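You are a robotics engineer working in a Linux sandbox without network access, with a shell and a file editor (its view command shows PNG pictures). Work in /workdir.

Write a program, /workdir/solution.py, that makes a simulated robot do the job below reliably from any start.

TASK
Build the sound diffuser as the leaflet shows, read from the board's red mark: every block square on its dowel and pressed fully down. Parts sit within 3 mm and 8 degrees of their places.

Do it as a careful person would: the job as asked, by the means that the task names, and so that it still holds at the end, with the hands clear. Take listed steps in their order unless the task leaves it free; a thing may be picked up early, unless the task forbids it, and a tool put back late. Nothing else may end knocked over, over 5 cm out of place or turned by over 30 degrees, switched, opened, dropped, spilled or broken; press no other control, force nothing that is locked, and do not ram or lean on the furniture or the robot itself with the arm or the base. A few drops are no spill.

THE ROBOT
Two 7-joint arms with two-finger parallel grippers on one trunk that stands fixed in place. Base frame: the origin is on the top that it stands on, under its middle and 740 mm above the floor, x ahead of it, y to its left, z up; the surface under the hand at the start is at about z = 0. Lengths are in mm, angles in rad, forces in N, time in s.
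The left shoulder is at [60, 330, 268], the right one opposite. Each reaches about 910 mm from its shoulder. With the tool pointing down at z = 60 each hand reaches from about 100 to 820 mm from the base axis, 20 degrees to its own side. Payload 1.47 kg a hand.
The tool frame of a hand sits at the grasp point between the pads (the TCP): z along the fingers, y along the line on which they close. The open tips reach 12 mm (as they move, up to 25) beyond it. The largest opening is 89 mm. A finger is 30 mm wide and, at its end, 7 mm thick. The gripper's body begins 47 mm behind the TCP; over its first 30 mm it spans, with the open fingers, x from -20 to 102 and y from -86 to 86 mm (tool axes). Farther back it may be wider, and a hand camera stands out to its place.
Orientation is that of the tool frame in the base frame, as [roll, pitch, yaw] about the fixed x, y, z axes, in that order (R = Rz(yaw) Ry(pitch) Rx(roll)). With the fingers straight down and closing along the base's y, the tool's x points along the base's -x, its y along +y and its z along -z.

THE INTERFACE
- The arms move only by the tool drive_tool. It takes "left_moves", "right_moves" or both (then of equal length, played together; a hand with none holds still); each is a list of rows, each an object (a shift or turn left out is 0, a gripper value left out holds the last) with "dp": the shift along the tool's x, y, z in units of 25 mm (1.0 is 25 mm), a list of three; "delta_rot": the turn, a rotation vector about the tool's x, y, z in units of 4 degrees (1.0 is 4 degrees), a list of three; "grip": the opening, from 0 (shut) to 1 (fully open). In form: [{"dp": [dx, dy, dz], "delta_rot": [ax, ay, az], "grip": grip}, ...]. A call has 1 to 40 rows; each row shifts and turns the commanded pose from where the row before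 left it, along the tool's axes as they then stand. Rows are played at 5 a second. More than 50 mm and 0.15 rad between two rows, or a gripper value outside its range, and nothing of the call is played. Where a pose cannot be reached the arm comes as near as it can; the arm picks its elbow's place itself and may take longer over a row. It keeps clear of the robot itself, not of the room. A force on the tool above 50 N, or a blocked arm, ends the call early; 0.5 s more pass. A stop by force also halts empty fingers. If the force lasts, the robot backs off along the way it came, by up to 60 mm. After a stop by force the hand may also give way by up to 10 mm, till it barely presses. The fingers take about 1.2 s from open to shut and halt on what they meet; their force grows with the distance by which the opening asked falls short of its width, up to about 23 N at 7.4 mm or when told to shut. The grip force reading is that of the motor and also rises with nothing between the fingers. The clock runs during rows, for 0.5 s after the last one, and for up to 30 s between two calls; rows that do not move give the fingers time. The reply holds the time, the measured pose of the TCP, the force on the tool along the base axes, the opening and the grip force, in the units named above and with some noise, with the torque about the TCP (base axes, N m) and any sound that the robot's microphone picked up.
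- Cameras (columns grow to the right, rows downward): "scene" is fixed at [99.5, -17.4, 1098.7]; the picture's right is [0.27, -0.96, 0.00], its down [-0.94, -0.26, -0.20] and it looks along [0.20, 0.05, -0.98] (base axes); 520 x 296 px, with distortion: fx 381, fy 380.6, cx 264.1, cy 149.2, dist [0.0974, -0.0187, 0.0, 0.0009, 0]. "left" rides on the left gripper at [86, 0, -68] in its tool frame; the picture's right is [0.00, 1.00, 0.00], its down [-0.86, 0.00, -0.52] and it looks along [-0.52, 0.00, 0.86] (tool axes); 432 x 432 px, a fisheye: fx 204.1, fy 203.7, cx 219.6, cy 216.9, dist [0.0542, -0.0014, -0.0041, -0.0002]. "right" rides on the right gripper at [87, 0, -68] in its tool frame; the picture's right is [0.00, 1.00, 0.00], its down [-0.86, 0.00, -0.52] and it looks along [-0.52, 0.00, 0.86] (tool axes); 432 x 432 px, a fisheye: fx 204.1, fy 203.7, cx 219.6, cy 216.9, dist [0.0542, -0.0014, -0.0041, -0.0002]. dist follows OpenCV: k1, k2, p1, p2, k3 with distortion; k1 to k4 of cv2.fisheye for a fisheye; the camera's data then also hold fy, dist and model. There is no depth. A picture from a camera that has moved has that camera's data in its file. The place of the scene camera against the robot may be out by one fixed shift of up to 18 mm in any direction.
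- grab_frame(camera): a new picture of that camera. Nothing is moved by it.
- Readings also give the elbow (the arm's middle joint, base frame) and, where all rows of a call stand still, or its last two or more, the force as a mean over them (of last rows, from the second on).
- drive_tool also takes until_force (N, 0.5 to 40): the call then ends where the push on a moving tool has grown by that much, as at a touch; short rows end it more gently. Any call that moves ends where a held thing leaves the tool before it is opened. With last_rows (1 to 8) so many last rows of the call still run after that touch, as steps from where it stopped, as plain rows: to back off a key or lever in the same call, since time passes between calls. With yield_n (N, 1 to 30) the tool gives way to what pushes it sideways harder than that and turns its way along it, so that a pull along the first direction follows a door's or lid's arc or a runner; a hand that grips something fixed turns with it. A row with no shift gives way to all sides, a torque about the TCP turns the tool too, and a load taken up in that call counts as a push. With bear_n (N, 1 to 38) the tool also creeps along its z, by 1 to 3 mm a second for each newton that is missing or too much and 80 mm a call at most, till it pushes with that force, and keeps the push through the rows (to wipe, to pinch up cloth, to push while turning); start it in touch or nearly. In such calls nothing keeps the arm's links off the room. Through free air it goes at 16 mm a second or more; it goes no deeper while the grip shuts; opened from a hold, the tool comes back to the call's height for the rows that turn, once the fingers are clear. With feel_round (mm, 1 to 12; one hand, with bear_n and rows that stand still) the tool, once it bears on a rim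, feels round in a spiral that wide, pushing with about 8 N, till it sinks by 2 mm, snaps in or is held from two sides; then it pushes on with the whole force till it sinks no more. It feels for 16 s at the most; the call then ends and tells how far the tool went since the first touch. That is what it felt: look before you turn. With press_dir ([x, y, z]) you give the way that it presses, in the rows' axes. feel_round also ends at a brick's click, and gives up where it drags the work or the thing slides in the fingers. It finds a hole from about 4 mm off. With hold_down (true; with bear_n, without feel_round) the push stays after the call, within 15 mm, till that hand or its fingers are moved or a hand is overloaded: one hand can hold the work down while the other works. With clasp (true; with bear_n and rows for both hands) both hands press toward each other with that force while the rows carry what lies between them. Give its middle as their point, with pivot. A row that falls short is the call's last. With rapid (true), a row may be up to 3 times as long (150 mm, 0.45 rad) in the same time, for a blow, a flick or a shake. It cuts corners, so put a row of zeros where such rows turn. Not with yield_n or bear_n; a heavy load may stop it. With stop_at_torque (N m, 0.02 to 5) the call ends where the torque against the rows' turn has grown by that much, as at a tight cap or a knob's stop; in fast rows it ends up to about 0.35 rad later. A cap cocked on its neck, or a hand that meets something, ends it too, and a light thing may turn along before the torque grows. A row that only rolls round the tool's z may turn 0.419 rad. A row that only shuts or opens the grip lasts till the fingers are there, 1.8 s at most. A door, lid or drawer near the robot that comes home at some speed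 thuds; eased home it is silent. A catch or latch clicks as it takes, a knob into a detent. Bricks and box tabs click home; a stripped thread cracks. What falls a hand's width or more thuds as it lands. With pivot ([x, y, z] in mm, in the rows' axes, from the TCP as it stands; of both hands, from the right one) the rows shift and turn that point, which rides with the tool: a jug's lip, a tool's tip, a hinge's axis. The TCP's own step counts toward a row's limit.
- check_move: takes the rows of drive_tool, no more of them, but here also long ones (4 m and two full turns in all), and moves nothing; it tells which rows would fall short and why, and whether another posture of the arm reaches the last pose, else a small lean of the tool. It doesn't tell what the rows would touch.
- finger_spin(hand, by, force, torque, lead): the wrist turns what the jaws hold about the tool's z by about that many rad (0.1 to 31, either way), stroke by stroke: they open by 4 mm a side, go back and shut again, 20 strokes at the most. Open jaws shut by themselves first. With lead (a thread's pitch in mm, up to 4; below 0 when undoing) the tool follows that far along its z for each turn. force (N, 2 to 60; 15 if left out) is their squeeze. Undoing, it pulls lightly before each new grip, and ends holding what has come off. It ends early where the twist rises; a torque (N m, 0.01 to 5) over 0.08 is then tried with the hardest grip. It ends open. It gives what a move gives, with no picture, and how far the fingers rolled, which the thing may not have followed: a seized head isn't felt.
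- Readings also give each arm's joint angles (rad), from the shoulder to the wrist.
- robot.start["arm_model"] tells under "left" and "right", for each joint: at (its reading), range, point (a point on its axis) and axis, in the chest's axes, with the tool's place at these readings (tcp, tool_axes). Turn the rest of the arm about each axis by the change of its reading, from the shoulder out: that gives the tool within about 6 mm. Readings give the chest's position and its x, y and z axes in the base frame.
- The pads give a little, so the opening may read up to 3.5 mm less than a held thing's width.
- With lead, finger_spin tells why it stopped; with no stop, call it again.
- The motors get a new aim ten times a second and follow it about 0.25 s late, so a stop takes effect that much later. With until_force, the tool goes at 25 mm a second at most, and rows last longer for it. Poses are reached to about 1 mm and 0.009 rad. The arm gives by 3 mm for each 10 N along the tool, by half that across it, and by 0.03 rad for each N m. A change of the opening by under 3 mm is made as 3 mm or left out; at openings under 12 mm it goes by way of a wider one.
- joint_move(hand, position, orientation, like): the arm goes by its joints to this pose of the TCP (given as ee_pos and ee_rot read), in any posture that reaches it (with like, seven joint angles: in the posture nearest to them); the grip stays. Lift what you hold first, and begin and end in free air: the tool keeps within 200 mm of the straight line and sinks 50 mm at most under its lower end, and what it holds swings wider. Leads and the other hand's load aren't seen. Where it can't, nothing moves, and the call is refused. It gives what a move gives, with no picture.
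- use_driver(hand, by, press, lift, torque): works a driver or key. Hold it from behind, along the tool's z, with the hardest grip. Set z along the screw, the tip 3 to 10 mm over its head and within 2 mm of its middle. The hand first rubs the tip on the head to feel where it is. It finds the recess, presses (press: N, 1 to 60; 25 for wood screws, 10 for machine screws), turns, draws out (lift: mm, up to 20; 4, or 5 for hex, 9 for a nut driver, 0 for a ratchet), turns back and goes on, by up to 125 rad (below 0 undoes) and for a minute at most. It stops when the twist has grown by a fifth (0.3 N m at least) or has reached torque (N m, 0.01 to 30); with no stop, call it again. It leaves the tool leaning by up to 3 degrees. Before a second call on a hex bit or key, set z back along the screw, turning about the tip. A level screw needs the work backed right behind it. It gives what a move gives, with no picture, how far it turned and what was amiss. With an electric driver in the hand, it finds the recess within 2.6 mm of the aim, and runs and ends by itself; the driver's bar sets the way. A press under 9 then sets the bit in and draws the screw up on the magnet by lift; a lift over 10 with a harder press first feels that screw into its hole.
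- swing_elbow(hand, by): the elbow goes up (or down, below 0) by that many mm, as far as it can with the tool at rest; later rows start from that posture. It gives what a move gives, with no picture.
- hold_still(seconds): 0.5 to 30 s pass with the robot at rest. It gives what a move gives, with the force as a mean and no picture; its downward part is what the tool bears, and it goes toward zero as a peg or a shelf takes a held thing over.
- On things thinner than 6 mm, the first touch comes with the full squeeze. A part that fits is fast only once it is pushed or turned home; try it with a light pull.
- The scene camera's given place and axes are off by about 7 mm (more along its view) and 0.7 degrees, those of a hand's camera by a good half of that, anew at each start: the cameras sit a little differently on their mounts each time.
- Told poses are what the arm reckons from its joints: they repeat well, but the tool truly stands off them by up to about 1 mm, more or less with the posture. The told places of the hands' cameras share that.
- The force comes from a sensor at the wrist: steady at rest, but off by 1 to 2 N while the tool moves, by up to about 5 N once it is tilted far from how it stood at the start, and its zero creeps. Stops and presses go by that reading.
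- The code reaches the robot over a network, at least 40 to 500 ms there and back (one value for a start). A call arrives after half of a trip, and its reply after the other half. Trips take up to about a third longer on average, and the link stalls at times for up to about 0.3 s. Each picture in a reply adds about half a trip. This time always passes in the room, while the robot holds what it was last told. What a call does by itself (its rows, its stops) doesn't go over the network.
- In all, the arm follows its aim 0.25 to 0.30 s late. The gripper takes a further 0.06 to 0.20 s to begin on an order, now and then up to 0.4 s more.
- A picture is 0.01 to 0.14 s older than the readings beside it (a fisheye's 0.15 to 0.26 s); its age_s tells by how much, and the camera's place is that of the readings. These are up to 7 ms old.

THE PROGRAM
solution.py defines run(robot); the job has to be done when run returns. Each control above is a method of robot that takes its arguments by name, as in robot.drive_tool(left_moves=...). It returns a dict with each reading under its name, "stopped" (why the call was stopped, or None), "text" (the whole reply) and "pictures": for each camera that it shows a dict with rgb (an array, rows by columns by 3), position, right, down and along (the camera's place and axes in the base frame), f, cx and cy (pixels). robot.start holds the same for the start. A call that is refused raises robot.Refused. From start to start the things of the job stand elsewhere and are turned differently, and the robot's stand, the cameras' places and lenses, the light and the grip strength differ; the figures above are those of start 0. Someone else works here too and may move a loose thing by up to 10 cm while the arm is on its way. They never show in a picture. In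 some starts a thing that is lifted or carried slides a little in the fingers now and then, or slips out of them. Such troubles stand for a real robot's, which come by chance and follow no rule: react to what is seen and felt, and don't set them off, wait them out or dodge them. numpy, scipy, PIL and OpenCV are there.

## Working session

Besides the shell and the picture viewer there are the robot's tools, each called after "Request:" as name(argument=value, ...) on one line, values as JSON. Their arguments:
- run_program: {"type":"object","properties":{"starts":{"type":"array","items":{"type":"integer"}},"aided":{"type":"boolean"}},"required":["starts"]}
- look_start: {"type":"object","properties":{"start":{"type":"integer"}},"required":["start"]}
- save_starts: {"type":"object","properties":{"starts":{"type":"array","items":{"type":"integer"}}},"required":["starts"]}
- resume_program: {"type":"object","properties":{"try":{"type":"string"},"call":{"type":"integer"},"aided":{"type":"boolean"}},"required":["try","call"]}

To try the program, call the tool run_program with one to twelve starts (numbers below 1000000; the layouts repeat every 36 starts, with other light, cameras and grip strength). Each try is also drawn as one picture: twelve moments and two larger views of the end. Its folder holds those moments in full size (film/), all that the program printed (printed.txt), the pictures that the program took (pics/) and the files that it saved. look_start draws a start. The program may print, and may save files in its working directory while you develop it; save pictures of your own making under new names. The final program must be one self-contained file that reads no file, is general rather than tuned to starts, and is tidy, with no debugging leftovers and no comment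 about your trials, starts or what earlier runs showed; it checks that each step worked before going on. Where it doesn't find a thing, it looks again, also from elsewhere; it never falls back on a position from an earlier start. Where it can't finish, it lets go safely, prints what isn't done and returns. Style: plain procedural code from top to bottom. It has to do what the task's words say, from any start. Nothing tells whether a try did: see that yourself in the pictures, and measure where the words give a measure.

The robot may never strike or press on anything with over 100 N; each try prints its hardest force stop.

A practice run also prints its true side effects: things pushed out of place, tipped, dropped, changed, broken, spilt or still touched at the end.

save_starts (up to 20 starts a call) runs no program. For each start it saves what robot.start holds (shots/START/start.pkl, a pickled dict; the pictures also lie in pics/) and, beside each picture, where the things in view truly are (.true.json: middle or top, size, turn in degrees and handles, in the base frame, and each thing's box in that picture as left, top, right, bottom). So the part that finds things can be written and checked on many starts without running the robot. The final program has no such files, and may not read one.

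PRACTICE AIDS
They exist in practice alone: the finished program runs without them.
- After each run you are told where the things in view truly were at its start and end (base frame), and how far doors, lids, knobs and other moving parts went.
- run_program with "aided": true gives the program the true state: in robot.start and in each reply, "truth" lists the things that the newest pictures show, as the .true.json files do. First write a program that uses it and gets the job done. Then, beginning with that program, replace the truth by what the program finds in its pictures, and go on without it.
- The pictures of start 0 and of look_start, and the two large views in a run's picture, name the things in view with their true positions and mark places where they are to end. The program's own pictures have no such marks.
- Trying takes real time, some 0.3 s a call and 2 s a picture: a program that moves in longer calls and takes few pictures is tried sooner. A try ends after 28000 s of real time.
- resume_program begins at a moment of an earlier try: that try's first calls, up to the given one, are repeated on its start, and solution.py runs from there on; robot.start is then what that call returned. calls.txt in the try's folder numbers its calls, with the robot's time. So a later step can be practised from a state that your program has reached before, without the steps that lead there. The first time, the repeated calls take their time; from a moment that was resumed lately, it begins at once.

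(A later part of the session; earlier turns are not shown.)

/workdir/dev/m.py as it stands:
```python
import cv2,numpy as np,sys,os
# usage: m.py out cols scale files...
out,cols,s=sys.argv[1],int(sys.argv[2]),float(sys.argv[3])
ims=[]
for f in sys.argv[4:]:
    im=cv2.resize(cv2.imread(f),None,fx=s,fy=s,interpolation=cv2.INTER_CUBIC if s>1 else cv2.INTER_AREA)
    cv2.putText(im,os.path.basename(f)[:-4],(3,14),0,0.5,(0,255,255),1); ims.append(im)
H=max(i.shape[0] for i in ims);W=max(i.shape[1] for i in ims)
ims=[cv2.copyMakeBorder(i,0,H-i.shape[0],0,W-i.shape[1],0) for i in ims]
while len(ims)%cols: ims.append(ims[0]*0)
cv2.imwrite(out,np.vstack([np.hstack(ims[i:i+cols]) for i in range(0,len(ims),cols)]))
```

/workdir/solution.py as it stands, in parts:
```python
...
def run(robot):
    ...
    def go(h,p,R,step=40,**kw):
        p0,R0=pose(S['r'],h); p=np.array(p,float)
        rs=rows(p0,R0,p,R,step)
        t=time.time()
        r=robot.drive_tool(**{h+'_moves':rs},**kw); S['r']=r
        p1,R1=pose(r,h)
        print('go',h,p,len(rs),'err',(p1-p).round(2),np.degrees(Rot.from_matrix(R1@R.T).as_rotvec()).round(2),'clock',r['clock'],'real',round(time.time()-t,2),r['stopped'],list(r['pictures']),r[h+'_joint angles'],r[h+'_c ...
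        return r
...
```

View /workdir/v/a.png

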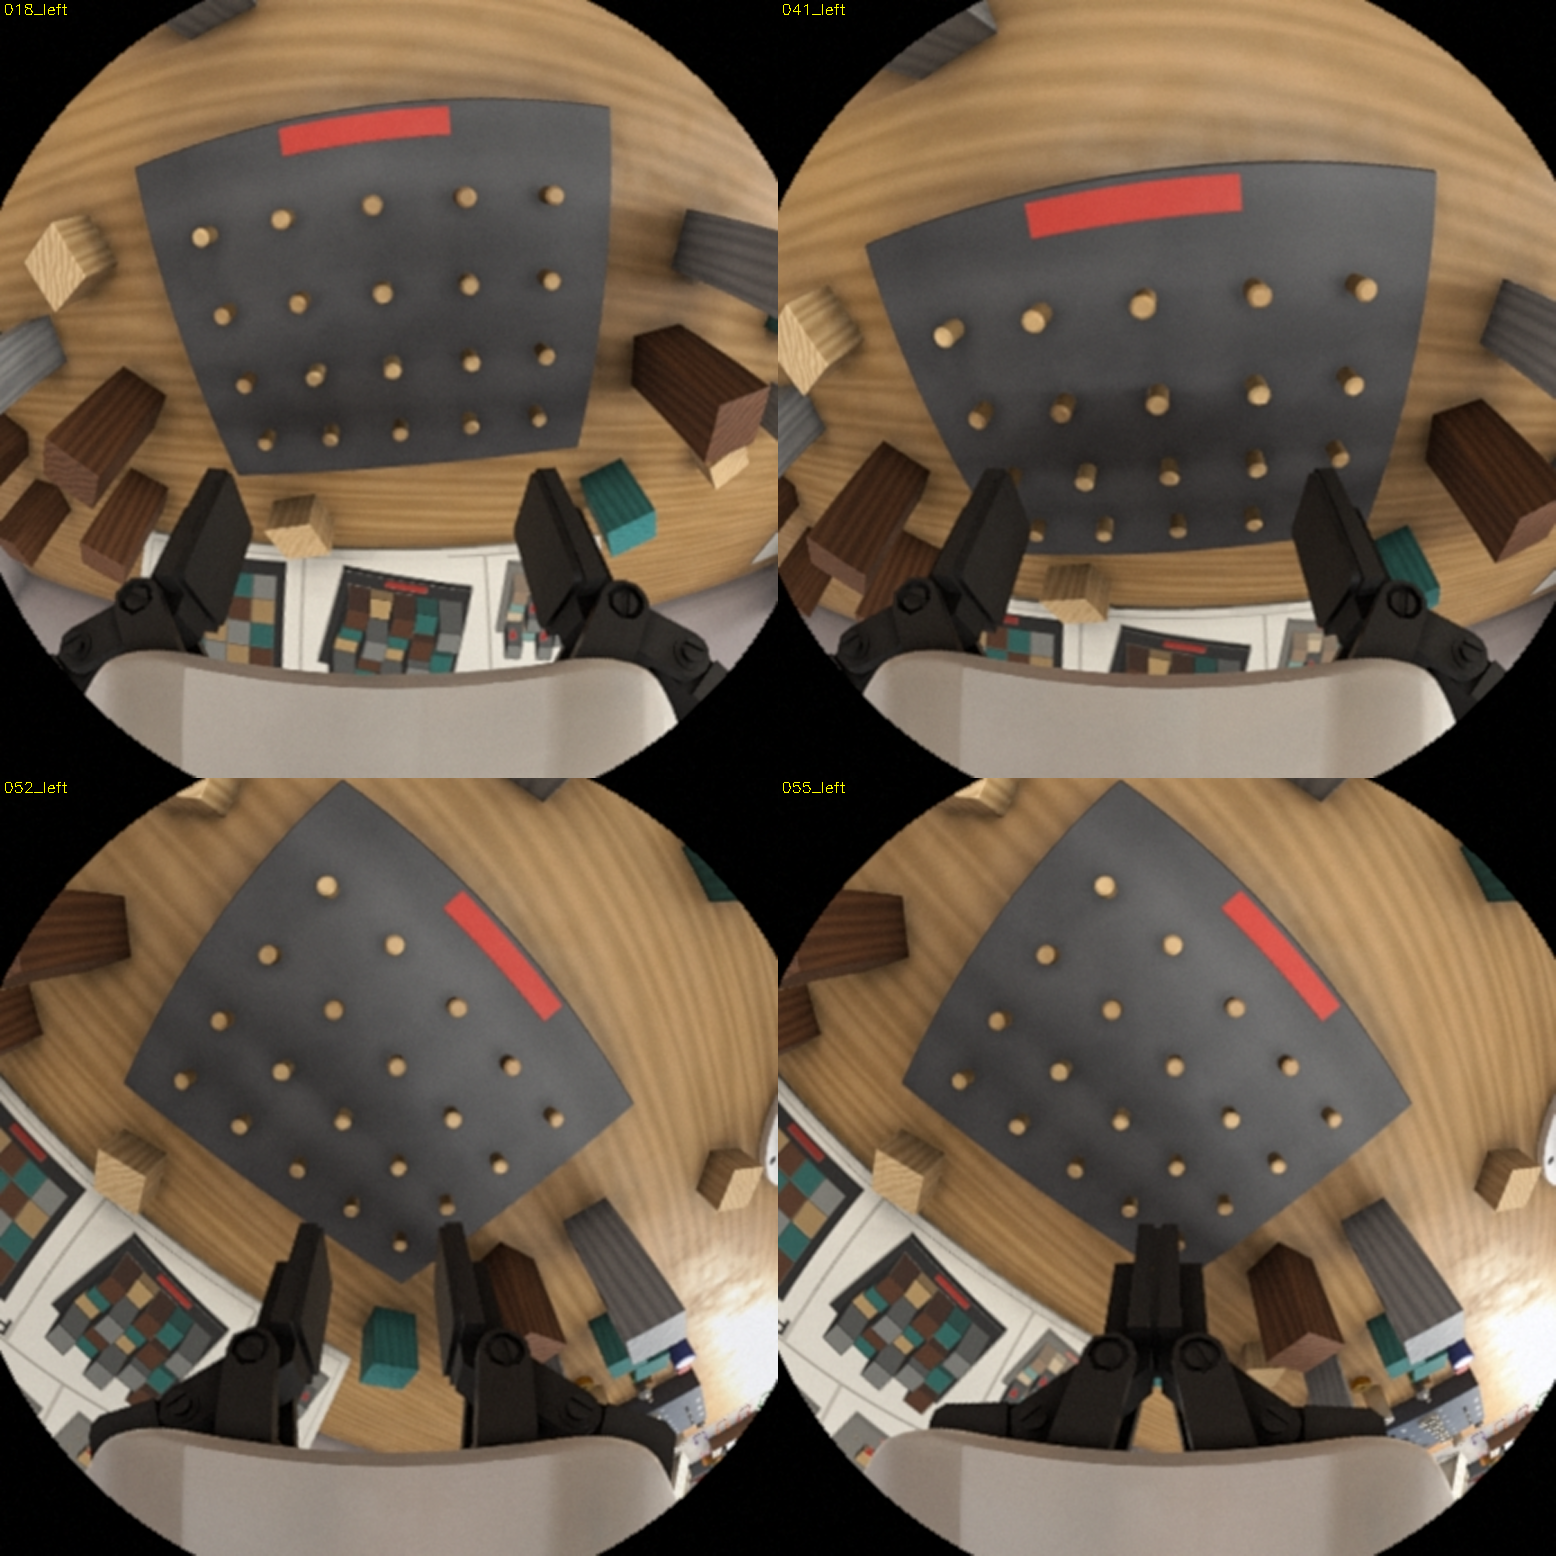

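```bash
cd /workdir; cat > dev/base.py <<'E'
import numpy as np, cv2, pickle, json
from scipy.spatial.transform import Rotation as Rot
from scipy.optimize import least_squares
def frame(p=(0,0,0),R=None):
    T=np.eye(4); T[:3,3]=p
    if R is not None: T[:3,:3]=R
    return T
def twist(v): return frame(v[:3],Rot.from_rotvec(v[3:]).as_matrix())
def flat(x,y,z,yaw): return twist(np.array([x,y,z,0,0,yaw]))
def put(T,P): return np.asarray(P,float)@T[:3,:3].T+T[:3,3]
inv=np.linalg.inv
def tool(r,h): return frame(r[h+'_ee_pos'],Rot.from_euler('xyz',r[h+'_ee_rot']).as_matrix())
def camT(p):
    R=np.column_stack([p['right'],p['down'],p['along']]); u,_,v=np.linalg.svd(R)
    return frame(p['position'],u@v)
def proj(p,X):
    X=np.asarray(X,float)
    if p['model']=='fisheye':
        r=np.hypot(X[...,0],X[...,1])+1e-9; t=np.arctan2(r,X[...,2]); k=p['dist']
        s=t*(1+t*t*(k[0]+t*t*(k[1]+t*t*(k[2]+t*t*k[3]))))/r
        return np.stack([p['cx']+p['f']*s*X[...,0],p['cy']+p['fy']*s*X[...,1]],-1)
    K=np.array([[p['f'],0,p['cx']],[0,p['fy'],p['cy']],[0,0,1]])
    return cv2.projectPoints(X.reshape(-1,3),np.zeros(3),np.zeros(3),K,np.array(p['dist'],float))[0].reshape(X.shape[:-1]+(2,))
def rays(p,uv):
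    uv=np.asarray(uv,float)
    if p['model']!='fisheye':
        K=np.array([[p['f'],0,p['cx']],[0,p['fy'],p['cy']],[0,0,1]])
        x=cv2.undistortPoints(uv.reshape(-1,1,2),K,np.array(p['dist'],float)).reshape(uv.shape)
        d=np.concatenate([x,np.ones(x.shape[:-1]+(1,))],-1); return d/np.linalg.norm(d,axis=-1,keepdims=True)
    x=(uv[...,0]-p['cx'])/p['f']; y=(uv[...,1]-p['cy'])/p['fy']; r=np.hypot(x,y)+1e-9; t=r.copy(); k=p['dist']
    for _ in range(8): t=r/(1+t*t*(k[0]+t*t*(k[1]+t*t*(k[2]+t*t*k[3]))))
    return np.stack([np.sin(t)*x/r,np.sin(t)*y/r,np.cos(t)],-1)
E
cat > dev/ba0.py <<'E'
from base import *
np.set_printoptions(precision=3,suppress=True,linewidth=150)
log=pickle.load(open('/workdir/runs/004_start0/log.pkl','rb'))
V=[(r['pictures'][c],tool(s,c)) for c,r,s in log if c=='left'][1:16:2]
for p,T in V:
    M=inv(T)@camT(p); print(M[:3,3],Rot.from_matrix(M[:3,:3]).as_euler('xyz',degrees=True))
B=flat(331,82,0,np.radians(-84))
ims=[]
for p,T in V:
  for z in [32]:
    g=np.stack(list(np.meshgrid(np.arange(-125,125,.5),np.arange(110,-110,-.5)))+[np.full((440,500),z)],-1)
    uv=proj(p,put(inv(camT(p))@B,g)).astype(np.float32)
    ims.append(cv2.remap(p['rgb'],uv,None,cv2.INTER_CUBIC)[...,::-1])
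cv2.imwrite('/workdir/v/a.png',np.vstack([np.hstack(ims[:4]),np.hstack(ims[4:8])]))
E
cd dev; python3 ba0.py
```

```text
[ 86.837   0.789 -68.126] [-31.186  -0.084  90.007]
[ 86.736   1.089 -67.826] [-31.184  -0.073  90.002]
[ 87.507   0.77  -67.672] [-31.17   -0.114  89.996]
[ 87.812  -0.618 -67.989] [-31.165  -0.005  90.011]
[ 87.829  -0.52  -67.99 ] [-31.168  -0.005  90.011]
[ 87.505  -0.282 -68.544] [-31.17   -0.019  89.99 ]
[ 86.365   1.005 -67.977] [-31.091   0.004  90.01 ]
[ 85.803   0.907 -67.899] [-31.135  -0.008  89.933]
```

View /workdir/v/a.png

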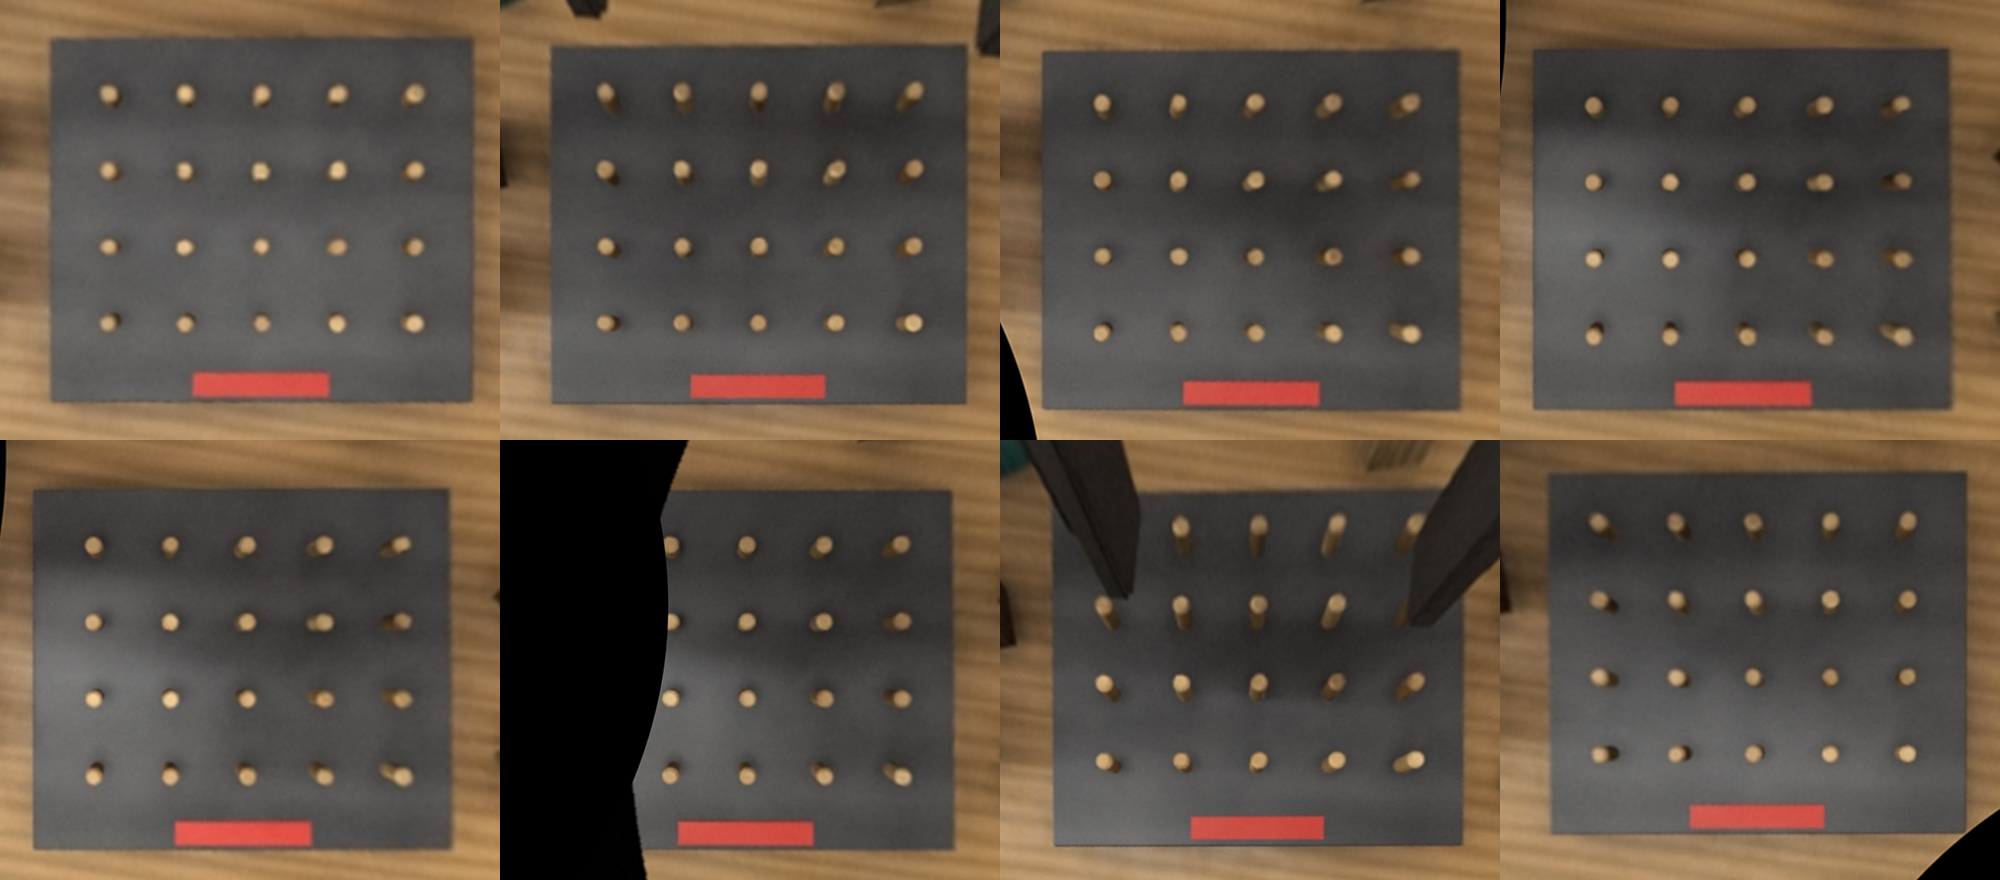

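```bash
cd /workdir/dev; cat >> base.py <<'E'
def truth(s):
    T={}
    for c in ['scene','left','right']:
        for t in json.load(open(f'/workdir/shots/{s%36}/pics/000_{c}.true.json'))['things']:
            T[(t['name'],tuple(t['centre']))]=t
    return list(T.values())
def start(s): return pickle.load(open(f'/workdir/shots/{s}/start.pkl','rb'))
E
python3 - <<'E'
from base import *
im=np.full((800,1400,3),255,np.uint8)
px=lambda p:(int(550-p[1]),int(700-p[0]))
for s in range(36):
    T=truth(s); b=T[0]; P=np.array([t['centre'] for t in T[1:]])
    D=np.linalg.norm(P[:,None,:2]-P[None,:,:2],axis=2)+np.eye(len(P))*999
    L=put(inv(flat(*b['centre'],np.radians(b['yaw']))),P)
    db=np.hypot(np.maximum(abs(L[:,0])-110,0),np.maximum(abs(L[:,1])-95,0))
    rl=np.hypot(P[:,0]-60,P[:,1]-330); rr=np.hypot(P[:,0]-60,P[:,1]+330)
    hard=[(T[i+1]['name'][:4],P[i,:2].astype(int).tolist(),int(rl[i]),int(rr[i])) for i in range(len(P)) if min(rl[i],rr[i])<170 or (min(rl[i],rr[i])<240 and max(rl[i],rr[i])>690)]
    print(s,'mind',D.min().round(),'board',db.min().round(),'mast',np.hypot(P[:,0],P[:,1]).min().round(),'boardr',int(np.hypot(b['centre'][0]-60,b['centre'][1]-330)),int(np.hypot(b['centre'][0]-60,b['centre'][1]+330)),hard)
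    for t in T:
        if 'block' in t['name']: cv2.circle(im,px(t['centre']),4,{'be':(0,200,255),'te':(160,160,0),'br':(0,40,100),'gr':(128,128,128)}[t['name'][:2]],-1)
for y in (330,-330): cv2.circle(im,px((60,y)),63,0,1); cv2.circle(im,px((60,y)),220,0,1); cv2.circle(im,px((60,y)),700,0,1)
cv2.imwrite('/workdir/v/a.png',im)
E
```

```text
0 mind 75.0 board 58.0 mast 132.0 boardr 367 493 [('beig', [169, 303], 112, 642)]
1 mind 68.0 board 46.0 mast 214.0 boardr 571 341 [('beig', [211, -265], 613, 164), ('teal', [298, -325], 696, 238), ('brow', [109, -184], 516, 154), ('brow', [183, -445], 784, 168), ('brow', [250, -436], 789, 217)]
2 mind 66.0 board 46.0 mast 193.0 boardr 548 340 [('beig', [196, -246], 591, 159), ('teal', [199, -449], 791, 182), ('brow', [161, 232], 140, 571), ('brow', [119, -232], 565, 114), ('brow', [260, -425], 781, 221)]
3 mind 91.0 board 53.0 mast 206.0 boardr 400 377 [('teal', [80, 236], 96, 566)]
4 mind 69.0 board 44.0 mast 141.0 boardr 377 527 [('beig', [219, 283], 165, 633), ('teal', [210, 436], 183, 780), ('teal', [150, 376], 101, 711)]
5 mind 91.0 board 50.0 mast 179.0 boardr 727 283 [('beig', [123, -255], 588, 97), ('teal', [178, -524], 862, 227), ('teal', [158, -435], 771, 143)]
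6 mind 76.0 board 56.0 mast 147.0 boardr 704 229 [('brow', [88, -552], 882, 223)]
7 mind 80.0 board 69.0 mast 165.0 boardr 673 241 [('beig', [82, -194], 524, 137), ('brow', [82, -498], 828, 169)]
8 mind 70.0 board 51.0 mast 173.0 boardr 713 272 [('beig', [148, -433], 768, 135), ('beig', [65, -561], 891, 231)]
9 mind 72.0 board 59.0 mast 109.0 boardr 435 486 []
10 mind 89.0 board 44.0 mast 188.0 boardr 453 387 [('beig', [192, -274], 618, 143), ('brow', [144, -199], 535, 155)]
11 mind 66.0 board 55.0 mast 148.0 boardr 381 465 [('teal', [86, 417], 90, 747), ('teal', [258, -382], 739, 204), ('teal', [213, 435], 185, 780), ('brow', [51, 206], 124, 536)]
12 mind 67.0 board 47.0 mast 126.0 boardr 424 515 [('teal', [196, 421], 163, 763), ('teal', [78, 213], 118, 543)]
13 mind 74.0 board 38.0 mast 191.0 boardr 391 483 [('beig', [192, 484], 202, 824), ('teal', [272, 356], 213, 718), ('brow', [182, 287], 129, 628)]
14 mind 63.0 board 66.0 mast 282.0 boardr 303 412 [('beig', [231, -365], 715, 174), ('teal', [144, 242], 121, 578), ('teal', [280, 366], 222, 729)]
15 mind 68.0 board 47.0 mast 202.0 boardr 361 517 [('teal', [281, 329], 221, 695)]
16 mind 63.0 board 45.0 mast 195.0 boardr 426 349 [('beig', [177, -436], 774, 157), ('teal', [195, 315], 135, 658)]
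17 mind 72.0 board 53.0 mast 181.0 boardr 443 428 [('teal', [290, -324], 693, 230)]
18 mind 70.0 board 59.0 mast 186.0 boardr 465 405 [('brow', [252, -414], 768, 209)]
19 mind 66.0 board 78.0 mast 183.0 boardr 304 492 [('teal', [164, 380], 115, 717), ('teal', [225, 432], 193, 779)]
20 mind 59.0 board 44.0 mast 160.0 boardr 553 237 [('brow', [177, -402], 741, 137)]
21 mind 88.0 board 69.0 mast 106.0 boardr 500 243 [('beig', [145, 260], 110, 596), ('beig', [258, -352], 710, 199), ('teal', [181, -309], 650, 122), ('brow', [87, -481], 811, 153)]
22 mind 71.0 board 49.0 mast 125.0 boardr 395 412 [('brow', [117, -175], 508, 165)]
23 mind 64.0 board 38.0 mast 187.0 boardr 465 405 [('beig', [239, -375], 727, 184), ('teal', [162, -305], 643, 105)]
24 mind 84.0 board 60.0 mast 174.0 boardr 391 481 [('beig', [125, -205], 538, 140), ('teal', [202, -345], 689, 142), ('teal', [295, 337], 235, 707)]
25 mind 65.0 board 45.0 mast 100.0 boardr 727 283 [('beig', [113, -500], 831, 178), ('teal', [190, -259], 603, 148), ('teal', [192, -332], 675, 132)]
26 mind 80.0 board 41.0 mast 154.0 boardr 465 405 [('beig', [234, -386], 736, 182), ('brow', [139, -226], 561, 130)]
27 mind 77.0 board 40.0 mast 148.0 boardr 467 406 [('beig', [162, -329], 666, 102), ('teal', [245, 368], 188, 722)]
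28 mind 64.0 board 51.0 mast 147.0 boardr 358 457 [('teal', [169, -200], 541, 169), ('brow', [277, -326], 690, 217)]
29 mind 71.0 board 62.0 mast 132.0 boardr 522 332 [('beig', [179, -326], 666, 119), ('teal', [141, 243], 118, 578), ('brow', [171, -480], 817, 186)]
30 mind 67.0 board 79.0 mast 262.0 boardr 835 343 [('beig', [179, -272], 613, 132), ('beig', [183, -422], 761, 153), ('brow', [117, -491], 822, 170)]
31 mind 80.0 board 38.0 mast 159.0 boardr 465 405 [('brow', [258, -424], 779, 219)]
32 mind 62.0 board 53.0 mast 181.0 boardr 391 481 [('teal', [150, 232], 133, 569), ('brow', [248, 433], 214, 785)]
33 mind 73.0 board 56.0 mast 168.0 boardr 391 481 [('teal', [182, -308], 649, 123), ('teal', [231, 372], 176, 722), ('teal', [218, 454], 200, 799)]
34 mind 71.0 board 57.0 mast 128.0 boardr 381 449 [('teal', [274, 431], 236, 790)]
35 mind 67.0 board 42.0 mast 142.0 boardr 484 385 [('brow', [171, 212], 162, 553)]
```

View /workdir/v/a.png

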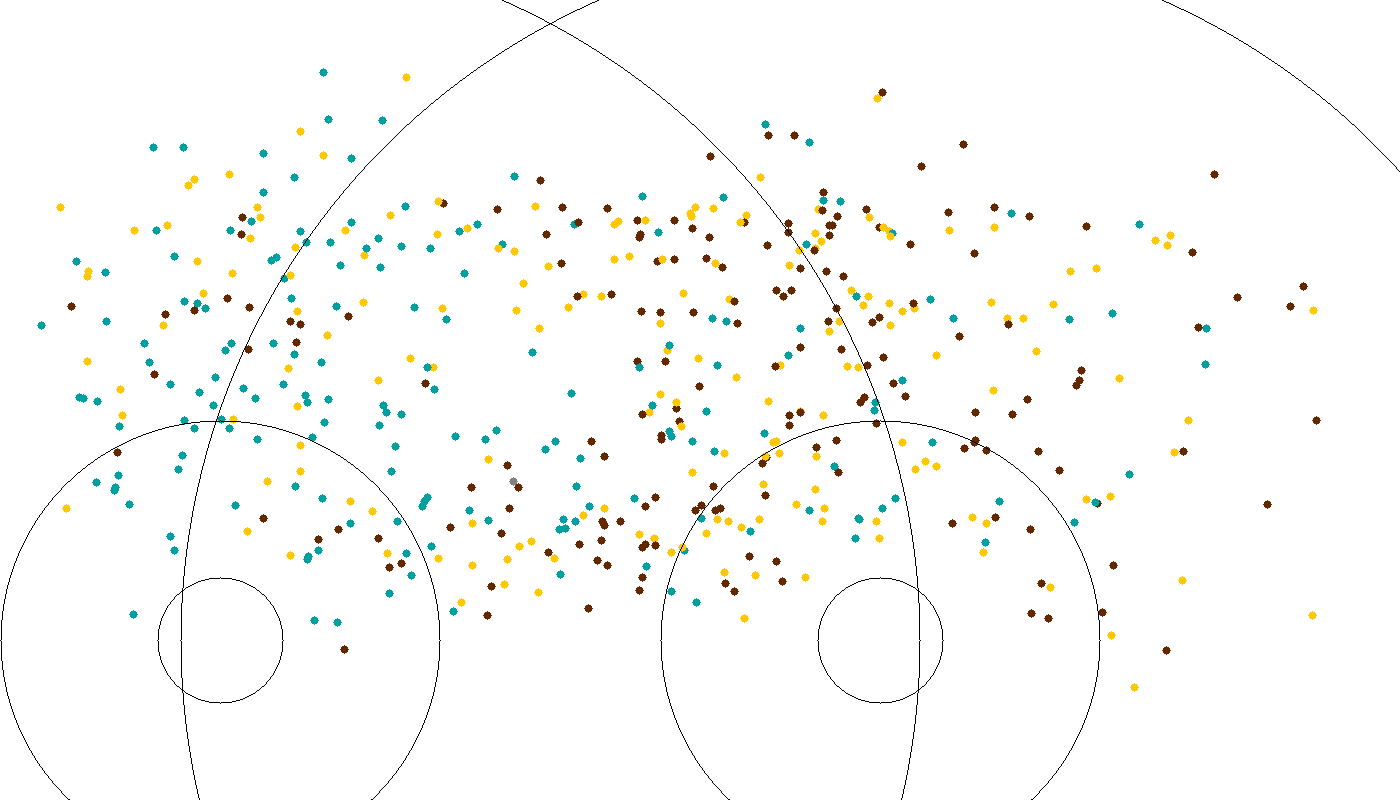

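```bash
cd /workdir/dev; cat > kin0.py <<'E'
from base import *
np.set_printoptions(precision=3,suppress=True,linewidth=150)
def screw(a,p,t):
    R=Rot.from_rotvec(np.array(a)/np.linalg.norm(a)*t).as_matrix(); return frame(p-R@p,R)
for s in (0,5,6):
  d=start(s)
  for h in ('left','right'):
    m=d['arm_model'][h]; T=np.eye(4); P=[];A=[]
    for i in range(7):
        P.append(put(T,m['point'][i])); A.append(T[:3,:3]@m['axis'][i])
        T=T@screw(m['axis'][i],np.array(m['point'][i]),-m['at'][i])
    print(h,np.array(P).round(1).tolist(),np.array(A).round(3).tolist(),put(T,m['tcp']),(T[:3,:3]@np.array(m['tool_axes']).T).round(3).tolist())
E
python3 kin0.py; cd ../shots; python3 ../dev/m.py ../v/a.png 2 1.9 33/pics/000_scene.png 23/pics/000_scene.png 6/pics/000_scene.png 8/pics/000_scene.png 19/pics/000_scene.png 7/pics/000_scene.png
```

```text
left [[60.0, 330.0, 0.0], [60.0, 330.0, 0.0], [59.9, 330.0, 293.1], [112.5, 330.0, 293.0], [34.9, 329.9, 635.5], [34.9, 329.9, 635.5], [-41.2, 330.0, 732.5]] [[0.0, 0.0, -1.0], [0.0, 1.0, 0.0], [0.0, 0.0, -1.0], [0.0, 1.0, 0.0], [0.0, 0.0, -1.0], [0.0, 1.0, 0.0], [-0.0, 0.0, -1.0]] [-41.195 329.944 882.348] [[-1.0, -0.0, 0.0], [0.0, -1.0, -0.0], [0.0, -0.0, 1.0]]
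right [[60.0, -330.0, 0.0], [60.0, -330.0, 0.0], [60.0, -330.0, 293.0], [112.5, -329.9, 293.0], [35.1, -330.0, 635.5], [35.1, -330.0, 635.5], [-40.9, -330.1, 732.5]] [[0.0, 0.0, 1.0], [0.0, 1.0, 0.0], [0.0, -0.0, 1.0], [-0.0, 1.0, 0.0], [0.0, -0.0, 1.0], [-0.0, 1.0, 0.0], [0.0, -0.0, 1.0]] [ -40.817 -330.156  882.263] [[-1.0, 0.0, 0.0], [-0.0, -1.0, -0.0], [0.0, -0.0, 1.0]]
left [[60.0, 330.0, 0.0], [60.0, 330.0, 0.0], [60.0, 330.0, 293.0], [112.5, 330.0, 293.1], [35.1, 330.0, 635.6], [35.1, 330.0, 635.6], [-40.9, 330.0, 732.5]] [[0.0, 0.0, -1.0], [-0.0, 1.0, 0.0], [0.0, 0.0, -1.0], [-0.0, 1.0, -0.0], [0.0, -0.0, -1.0], [-0.0, 1.0, -0.0], [0.0, -0.0, -1.0]] [-40.902 329.998 882.307] [[-1.0, -0.0, -0.0], [0.0, -1.0, 0.0], [-0.0, 0.0, 1.0]]
right [[60.0, -330.0, 0.0], [60.0, -330.0, 0.0], [60.0, -330.0, 293.0], [112.5, -330.1, 293.0], [35.0, -329.9, 635.5], [35.0, -329.9, 635.5], [-41.0, -330.0, 732.5]] [[0.0, 0.0, 1.0], [0.0, 1.0, 0.0], [-0.0, -0.0, 1.0], [0.0, 1.0, 0.0], [-0.0, 0.0, 1.0], [0.0, 1.0, -0.0], [-0.0, -0.0, 1.0]] [ -40.896 -330.081  882.283] [[-1.0, -0.0, -0.0], [0.0, -1.0, -0.0], [-0.0, -0.0, 1.0]]
left [[60.0, 330.0, 0.0], [60.0, 330.0, 0.0], [60.0, 330.0, 293.0], [112.5, 330.0, 293.0], [35.0, 330.1, 635.5], [35.0, 330.1, 635.5], [-41.0, 330.0, 732.5]] [[0.0, 0.0, -1.0], [-0.0, 1.0, 0.0], [-0.0, -0.0, -1.0], [-0.0, 1.0, -0.0], [-0.0, -0.0, -1.0], [-0.0, 1.0, -0.0], [-0.0, -0.0, -1.0]] [-40.952 330.005 882.32 ] [[-1.0, 0.0, 0.0], [-0.0, -1.0, 0.0], [0.0, 0.0, 1.0]]
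right [[60.0, -330.0, 0.0], [60.0, -330.0, 0.0], [60.0, -330.0, 293.0], [112.5, -330.0, 293.0], [34.9, -330.0, 635.6], [34.9, -330.0, 635.6], [-41.0, -330.0, 732.6]] [[0.0, 0.0, 1.0], [0.0, 1.0, 0.0], [-0.0, 0.0, 1.0], [0.0, 1.0, -0.0], [0.0, 0.0, 1.0], [0.0, 1.0, 0.0], [0.0, 0.0, 1.0]] [ -40.901 -329.929  882.363] [[-1.0, -0.0, 0.0], [0.0, -1.0, 0.0], [0.0, 0.0, 1.0]]
```

View /workdir/v/a.png

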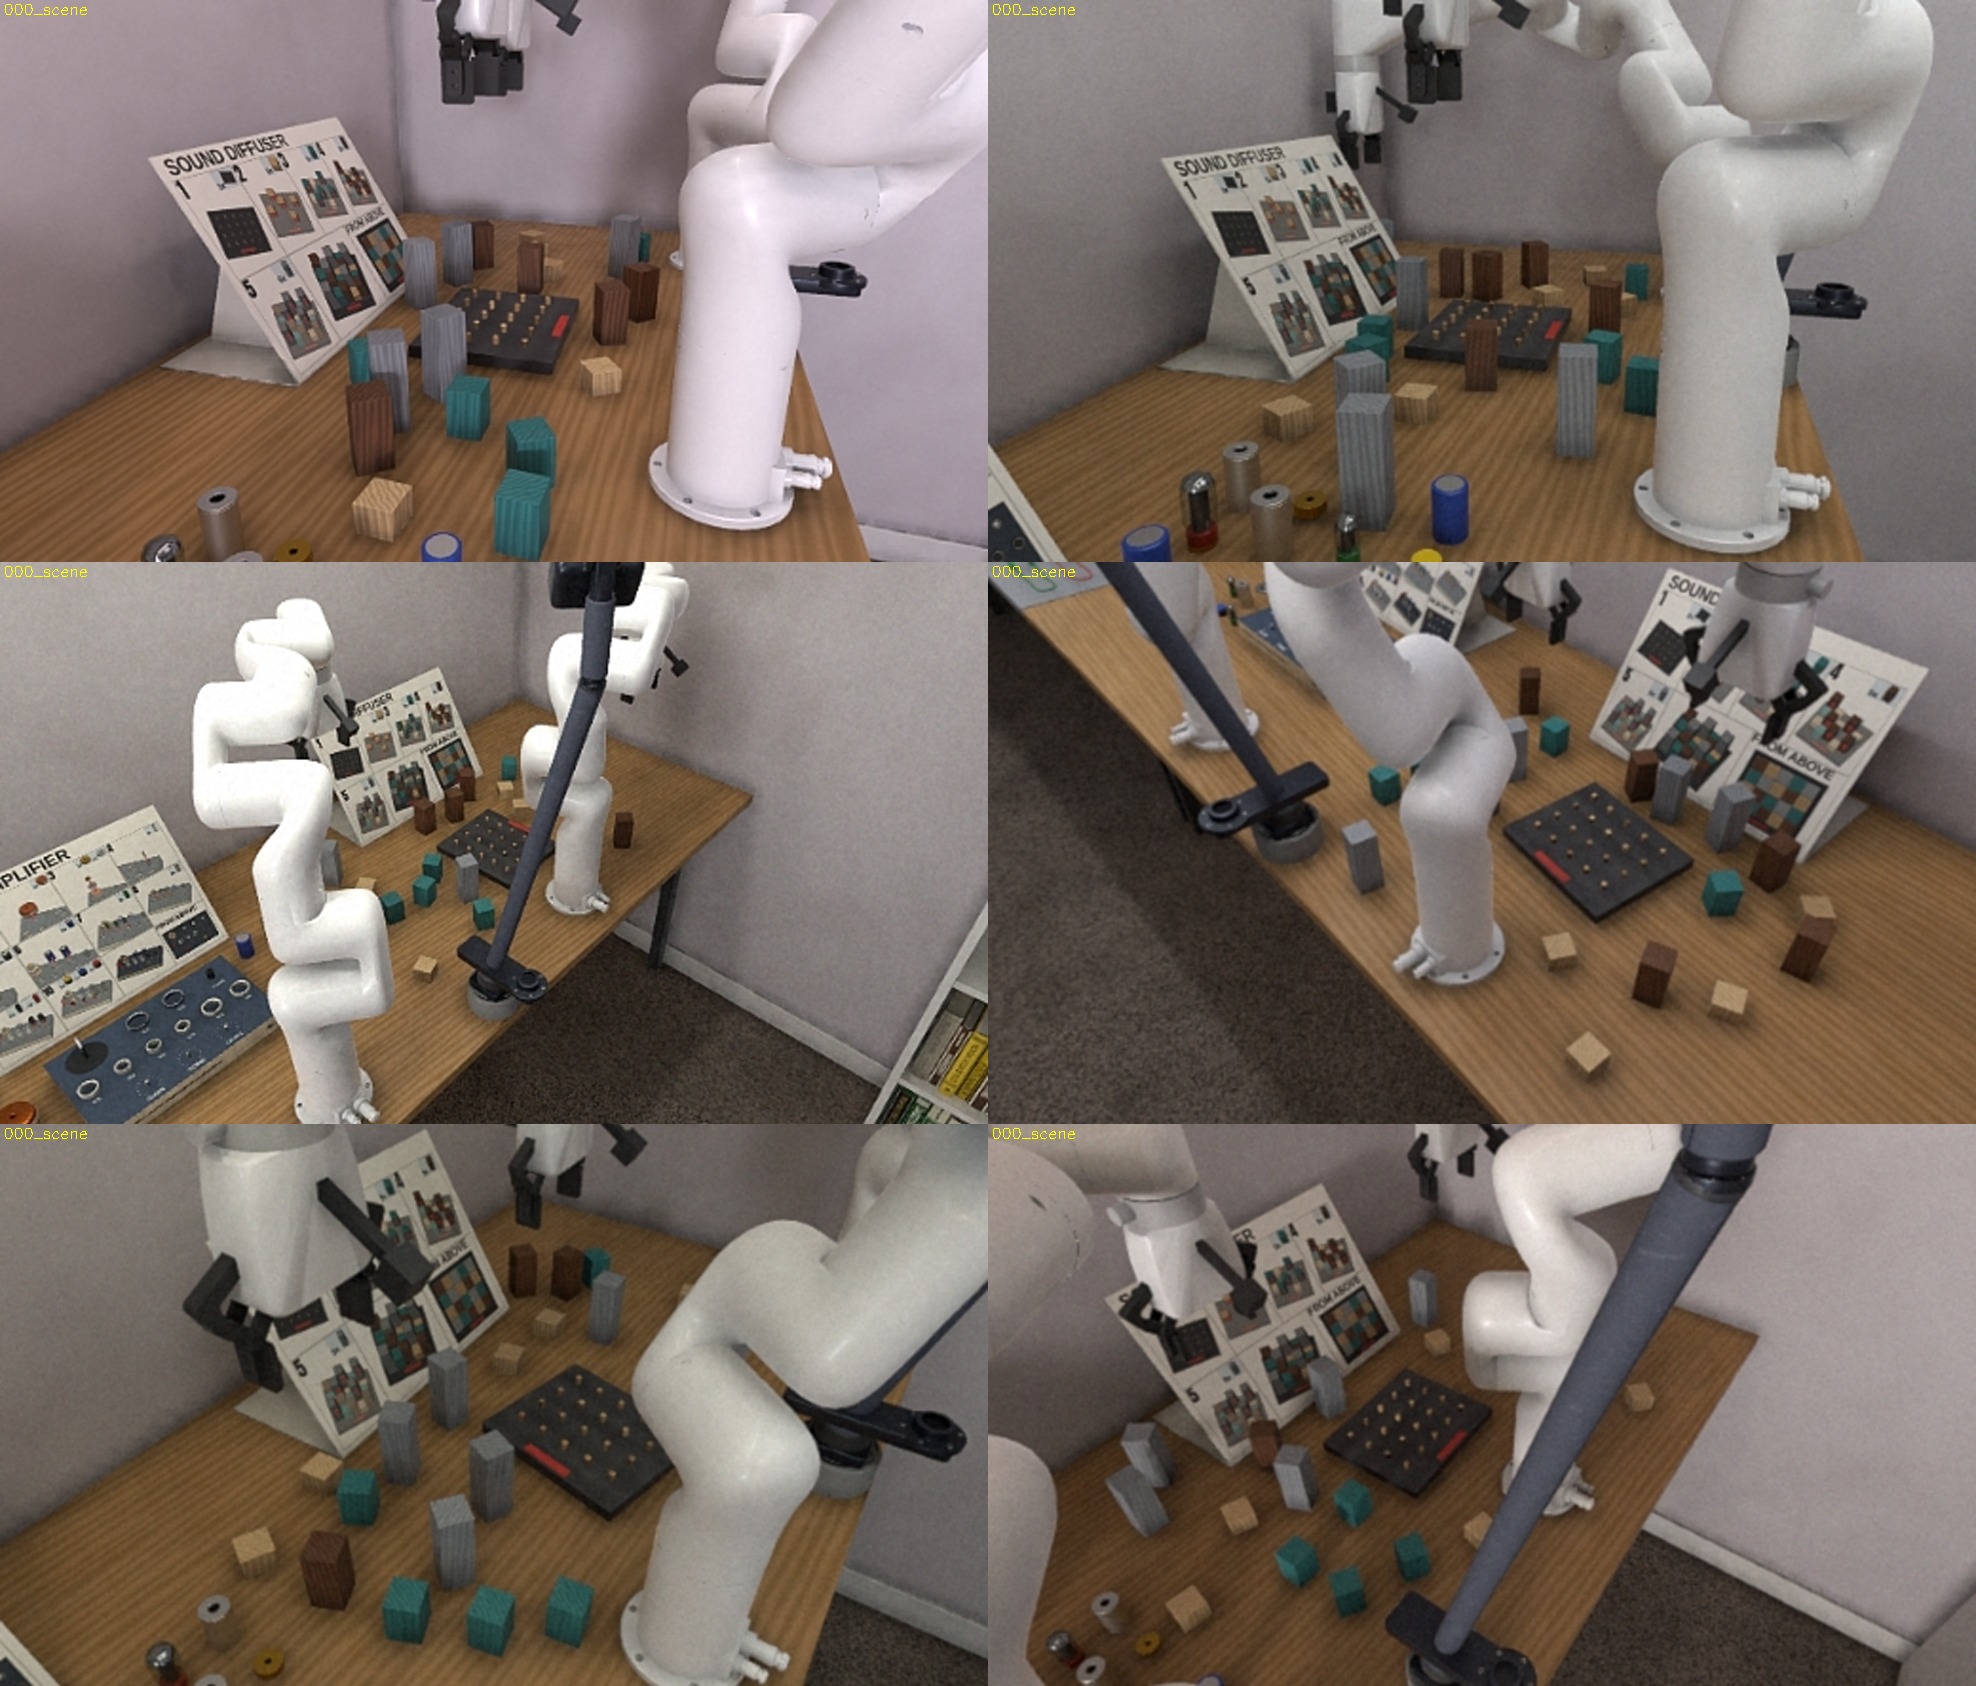

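```bash
cd /workdir/dev; cat > kin1.py <<'E'
from base import *
np.set_printoptions(precision=3,suppress=True,linewidth=150)
PT=np.array([[0,0,0],[0,0,0],[0,0,293],[52.5,0,293],[-25,0,635.5],[-25,0,635.5],[-101,0,732.5]])
AX=np.array([[0,0,1],[0,1,0]]*3+[[0,0,1]],float)
TCP=frame([-101,0,882.3],np.diag([-1.,-1,1]))
def links(h,q):
    s=-1 if h=='left' else 1
    T=frame([60,-330*s,268]); out=[T]
    for i in range(7):
        R=Rot.from_rotvec(AX[i]*q[i]*(s if i%2==0 else 1)).as_matrix()
        T=T@frame(PT[i]-R@PT[i],R); out.append(T)
    return out+[T@TCP]
# link, radius, polyline
CAPS=[(0,46,[(0,0,-260),(0,0,-100)]),
(1,48,[(0,0,-100),(0,0,0),(0,75,0)]),
(2,48,[(0,75,0),(0,75,105),(0,0,105),(0,0,200)]),
(3,45,[(0,0,200),(52.5,0,293),(52.5,-75,293)]),
(4,42,[(52.5,-75,293),(-25,-70,365),(-25,0,365),(-25,0,480)]),
(5,40,[(-25,0,480),(-25,0,520),(-25,55,590),(-25,55,635.5)]),
(6,42,[(-25,0,635.5),(-25,-30,635.5),(-101,0,650),(-101,0,732)]),
]
def draw(d,cam='scene',sc=2):
    p=d['pictures'][cam]; im=cv2.resize(p['rgb'][...,::-1],None,fx=sc,fy=sc,interpolation=cv2.INTER_CUBIC); C=inv(camT(p))
    cols=[(0,0,255),(0,200,0),(255,0,0),(0,200,255),(255,0,255),(255,200,0),(0,100,255),(0,255,0),(0,255,0)]
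    for h in ('left','right'):
        L=links(h,d[h+'_joint angles'])
        for k,r,pl in CAPS:
            m=np.zeros(im.shape[:2],np.uint8)
            for a,b in zip(pl,pl[1:]):
                X=put(C@L[k],np.linspace(a,b,10))
                for x in X:
                    if x[2]<100 or np.hypot(x[0],x[1])>1.5*x[2]: continue
                    u=x/np.linalg.norm(x); e=np.cross(u,[0,1,0]); e/=np.linalg.norm(e); g=np.cross(u,e); t=np.linspace(0,6.283,24)[:,None]
                    cv2.fillConvexPoly(m,((proj(p,x+r*(np.cos(t)*e+np.sin(t)*g))+.5)*sc).astype(np.int32),255)
            cv2.drawContours(im,cv2.findContours(m,0,1)[0],-1,cols[k],1)
    return im
if __name__=='__main__':
    ims=[draw(start(s)) for s in (6,21,24,10,22,11)]
    cv2.imwrite('/workdir/v/b.png',np.vstack([np.hstack(ims[i:i+2]) for i in (0,2,4)]))
    d=start(3)
    for h in ('left','right'): print(links(h,d[h+'_joint angles'])[-1],d[h+'_ee_pos'])
E
python3 kin1.py;  cd ../shots; python3 ../dev/m.py ../v/a.png 2 2.2 7/pics/000_right.png 2/pics/000_right.png 7/pics/000_left.png 2/pics/000_left.png
```

```text
[[ -1.      0.003  -0.001 377.648]
 [  0.003   1.      0.006 266.154]
 [  0.001   0.006  -1.    341.725]
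 [  0.      0.      0.      1.   ]] [377.7, 266.6, 342.2]
[[  -1.      -0.      -0.002  364.709]
 [  -0.       1.      -0.002 -141.199]
 [   0.002   -0.002   -1.     315.98 ]
 [   0.       0.       0.       1.   ]] [365.4, -140.9, 316.4]
```

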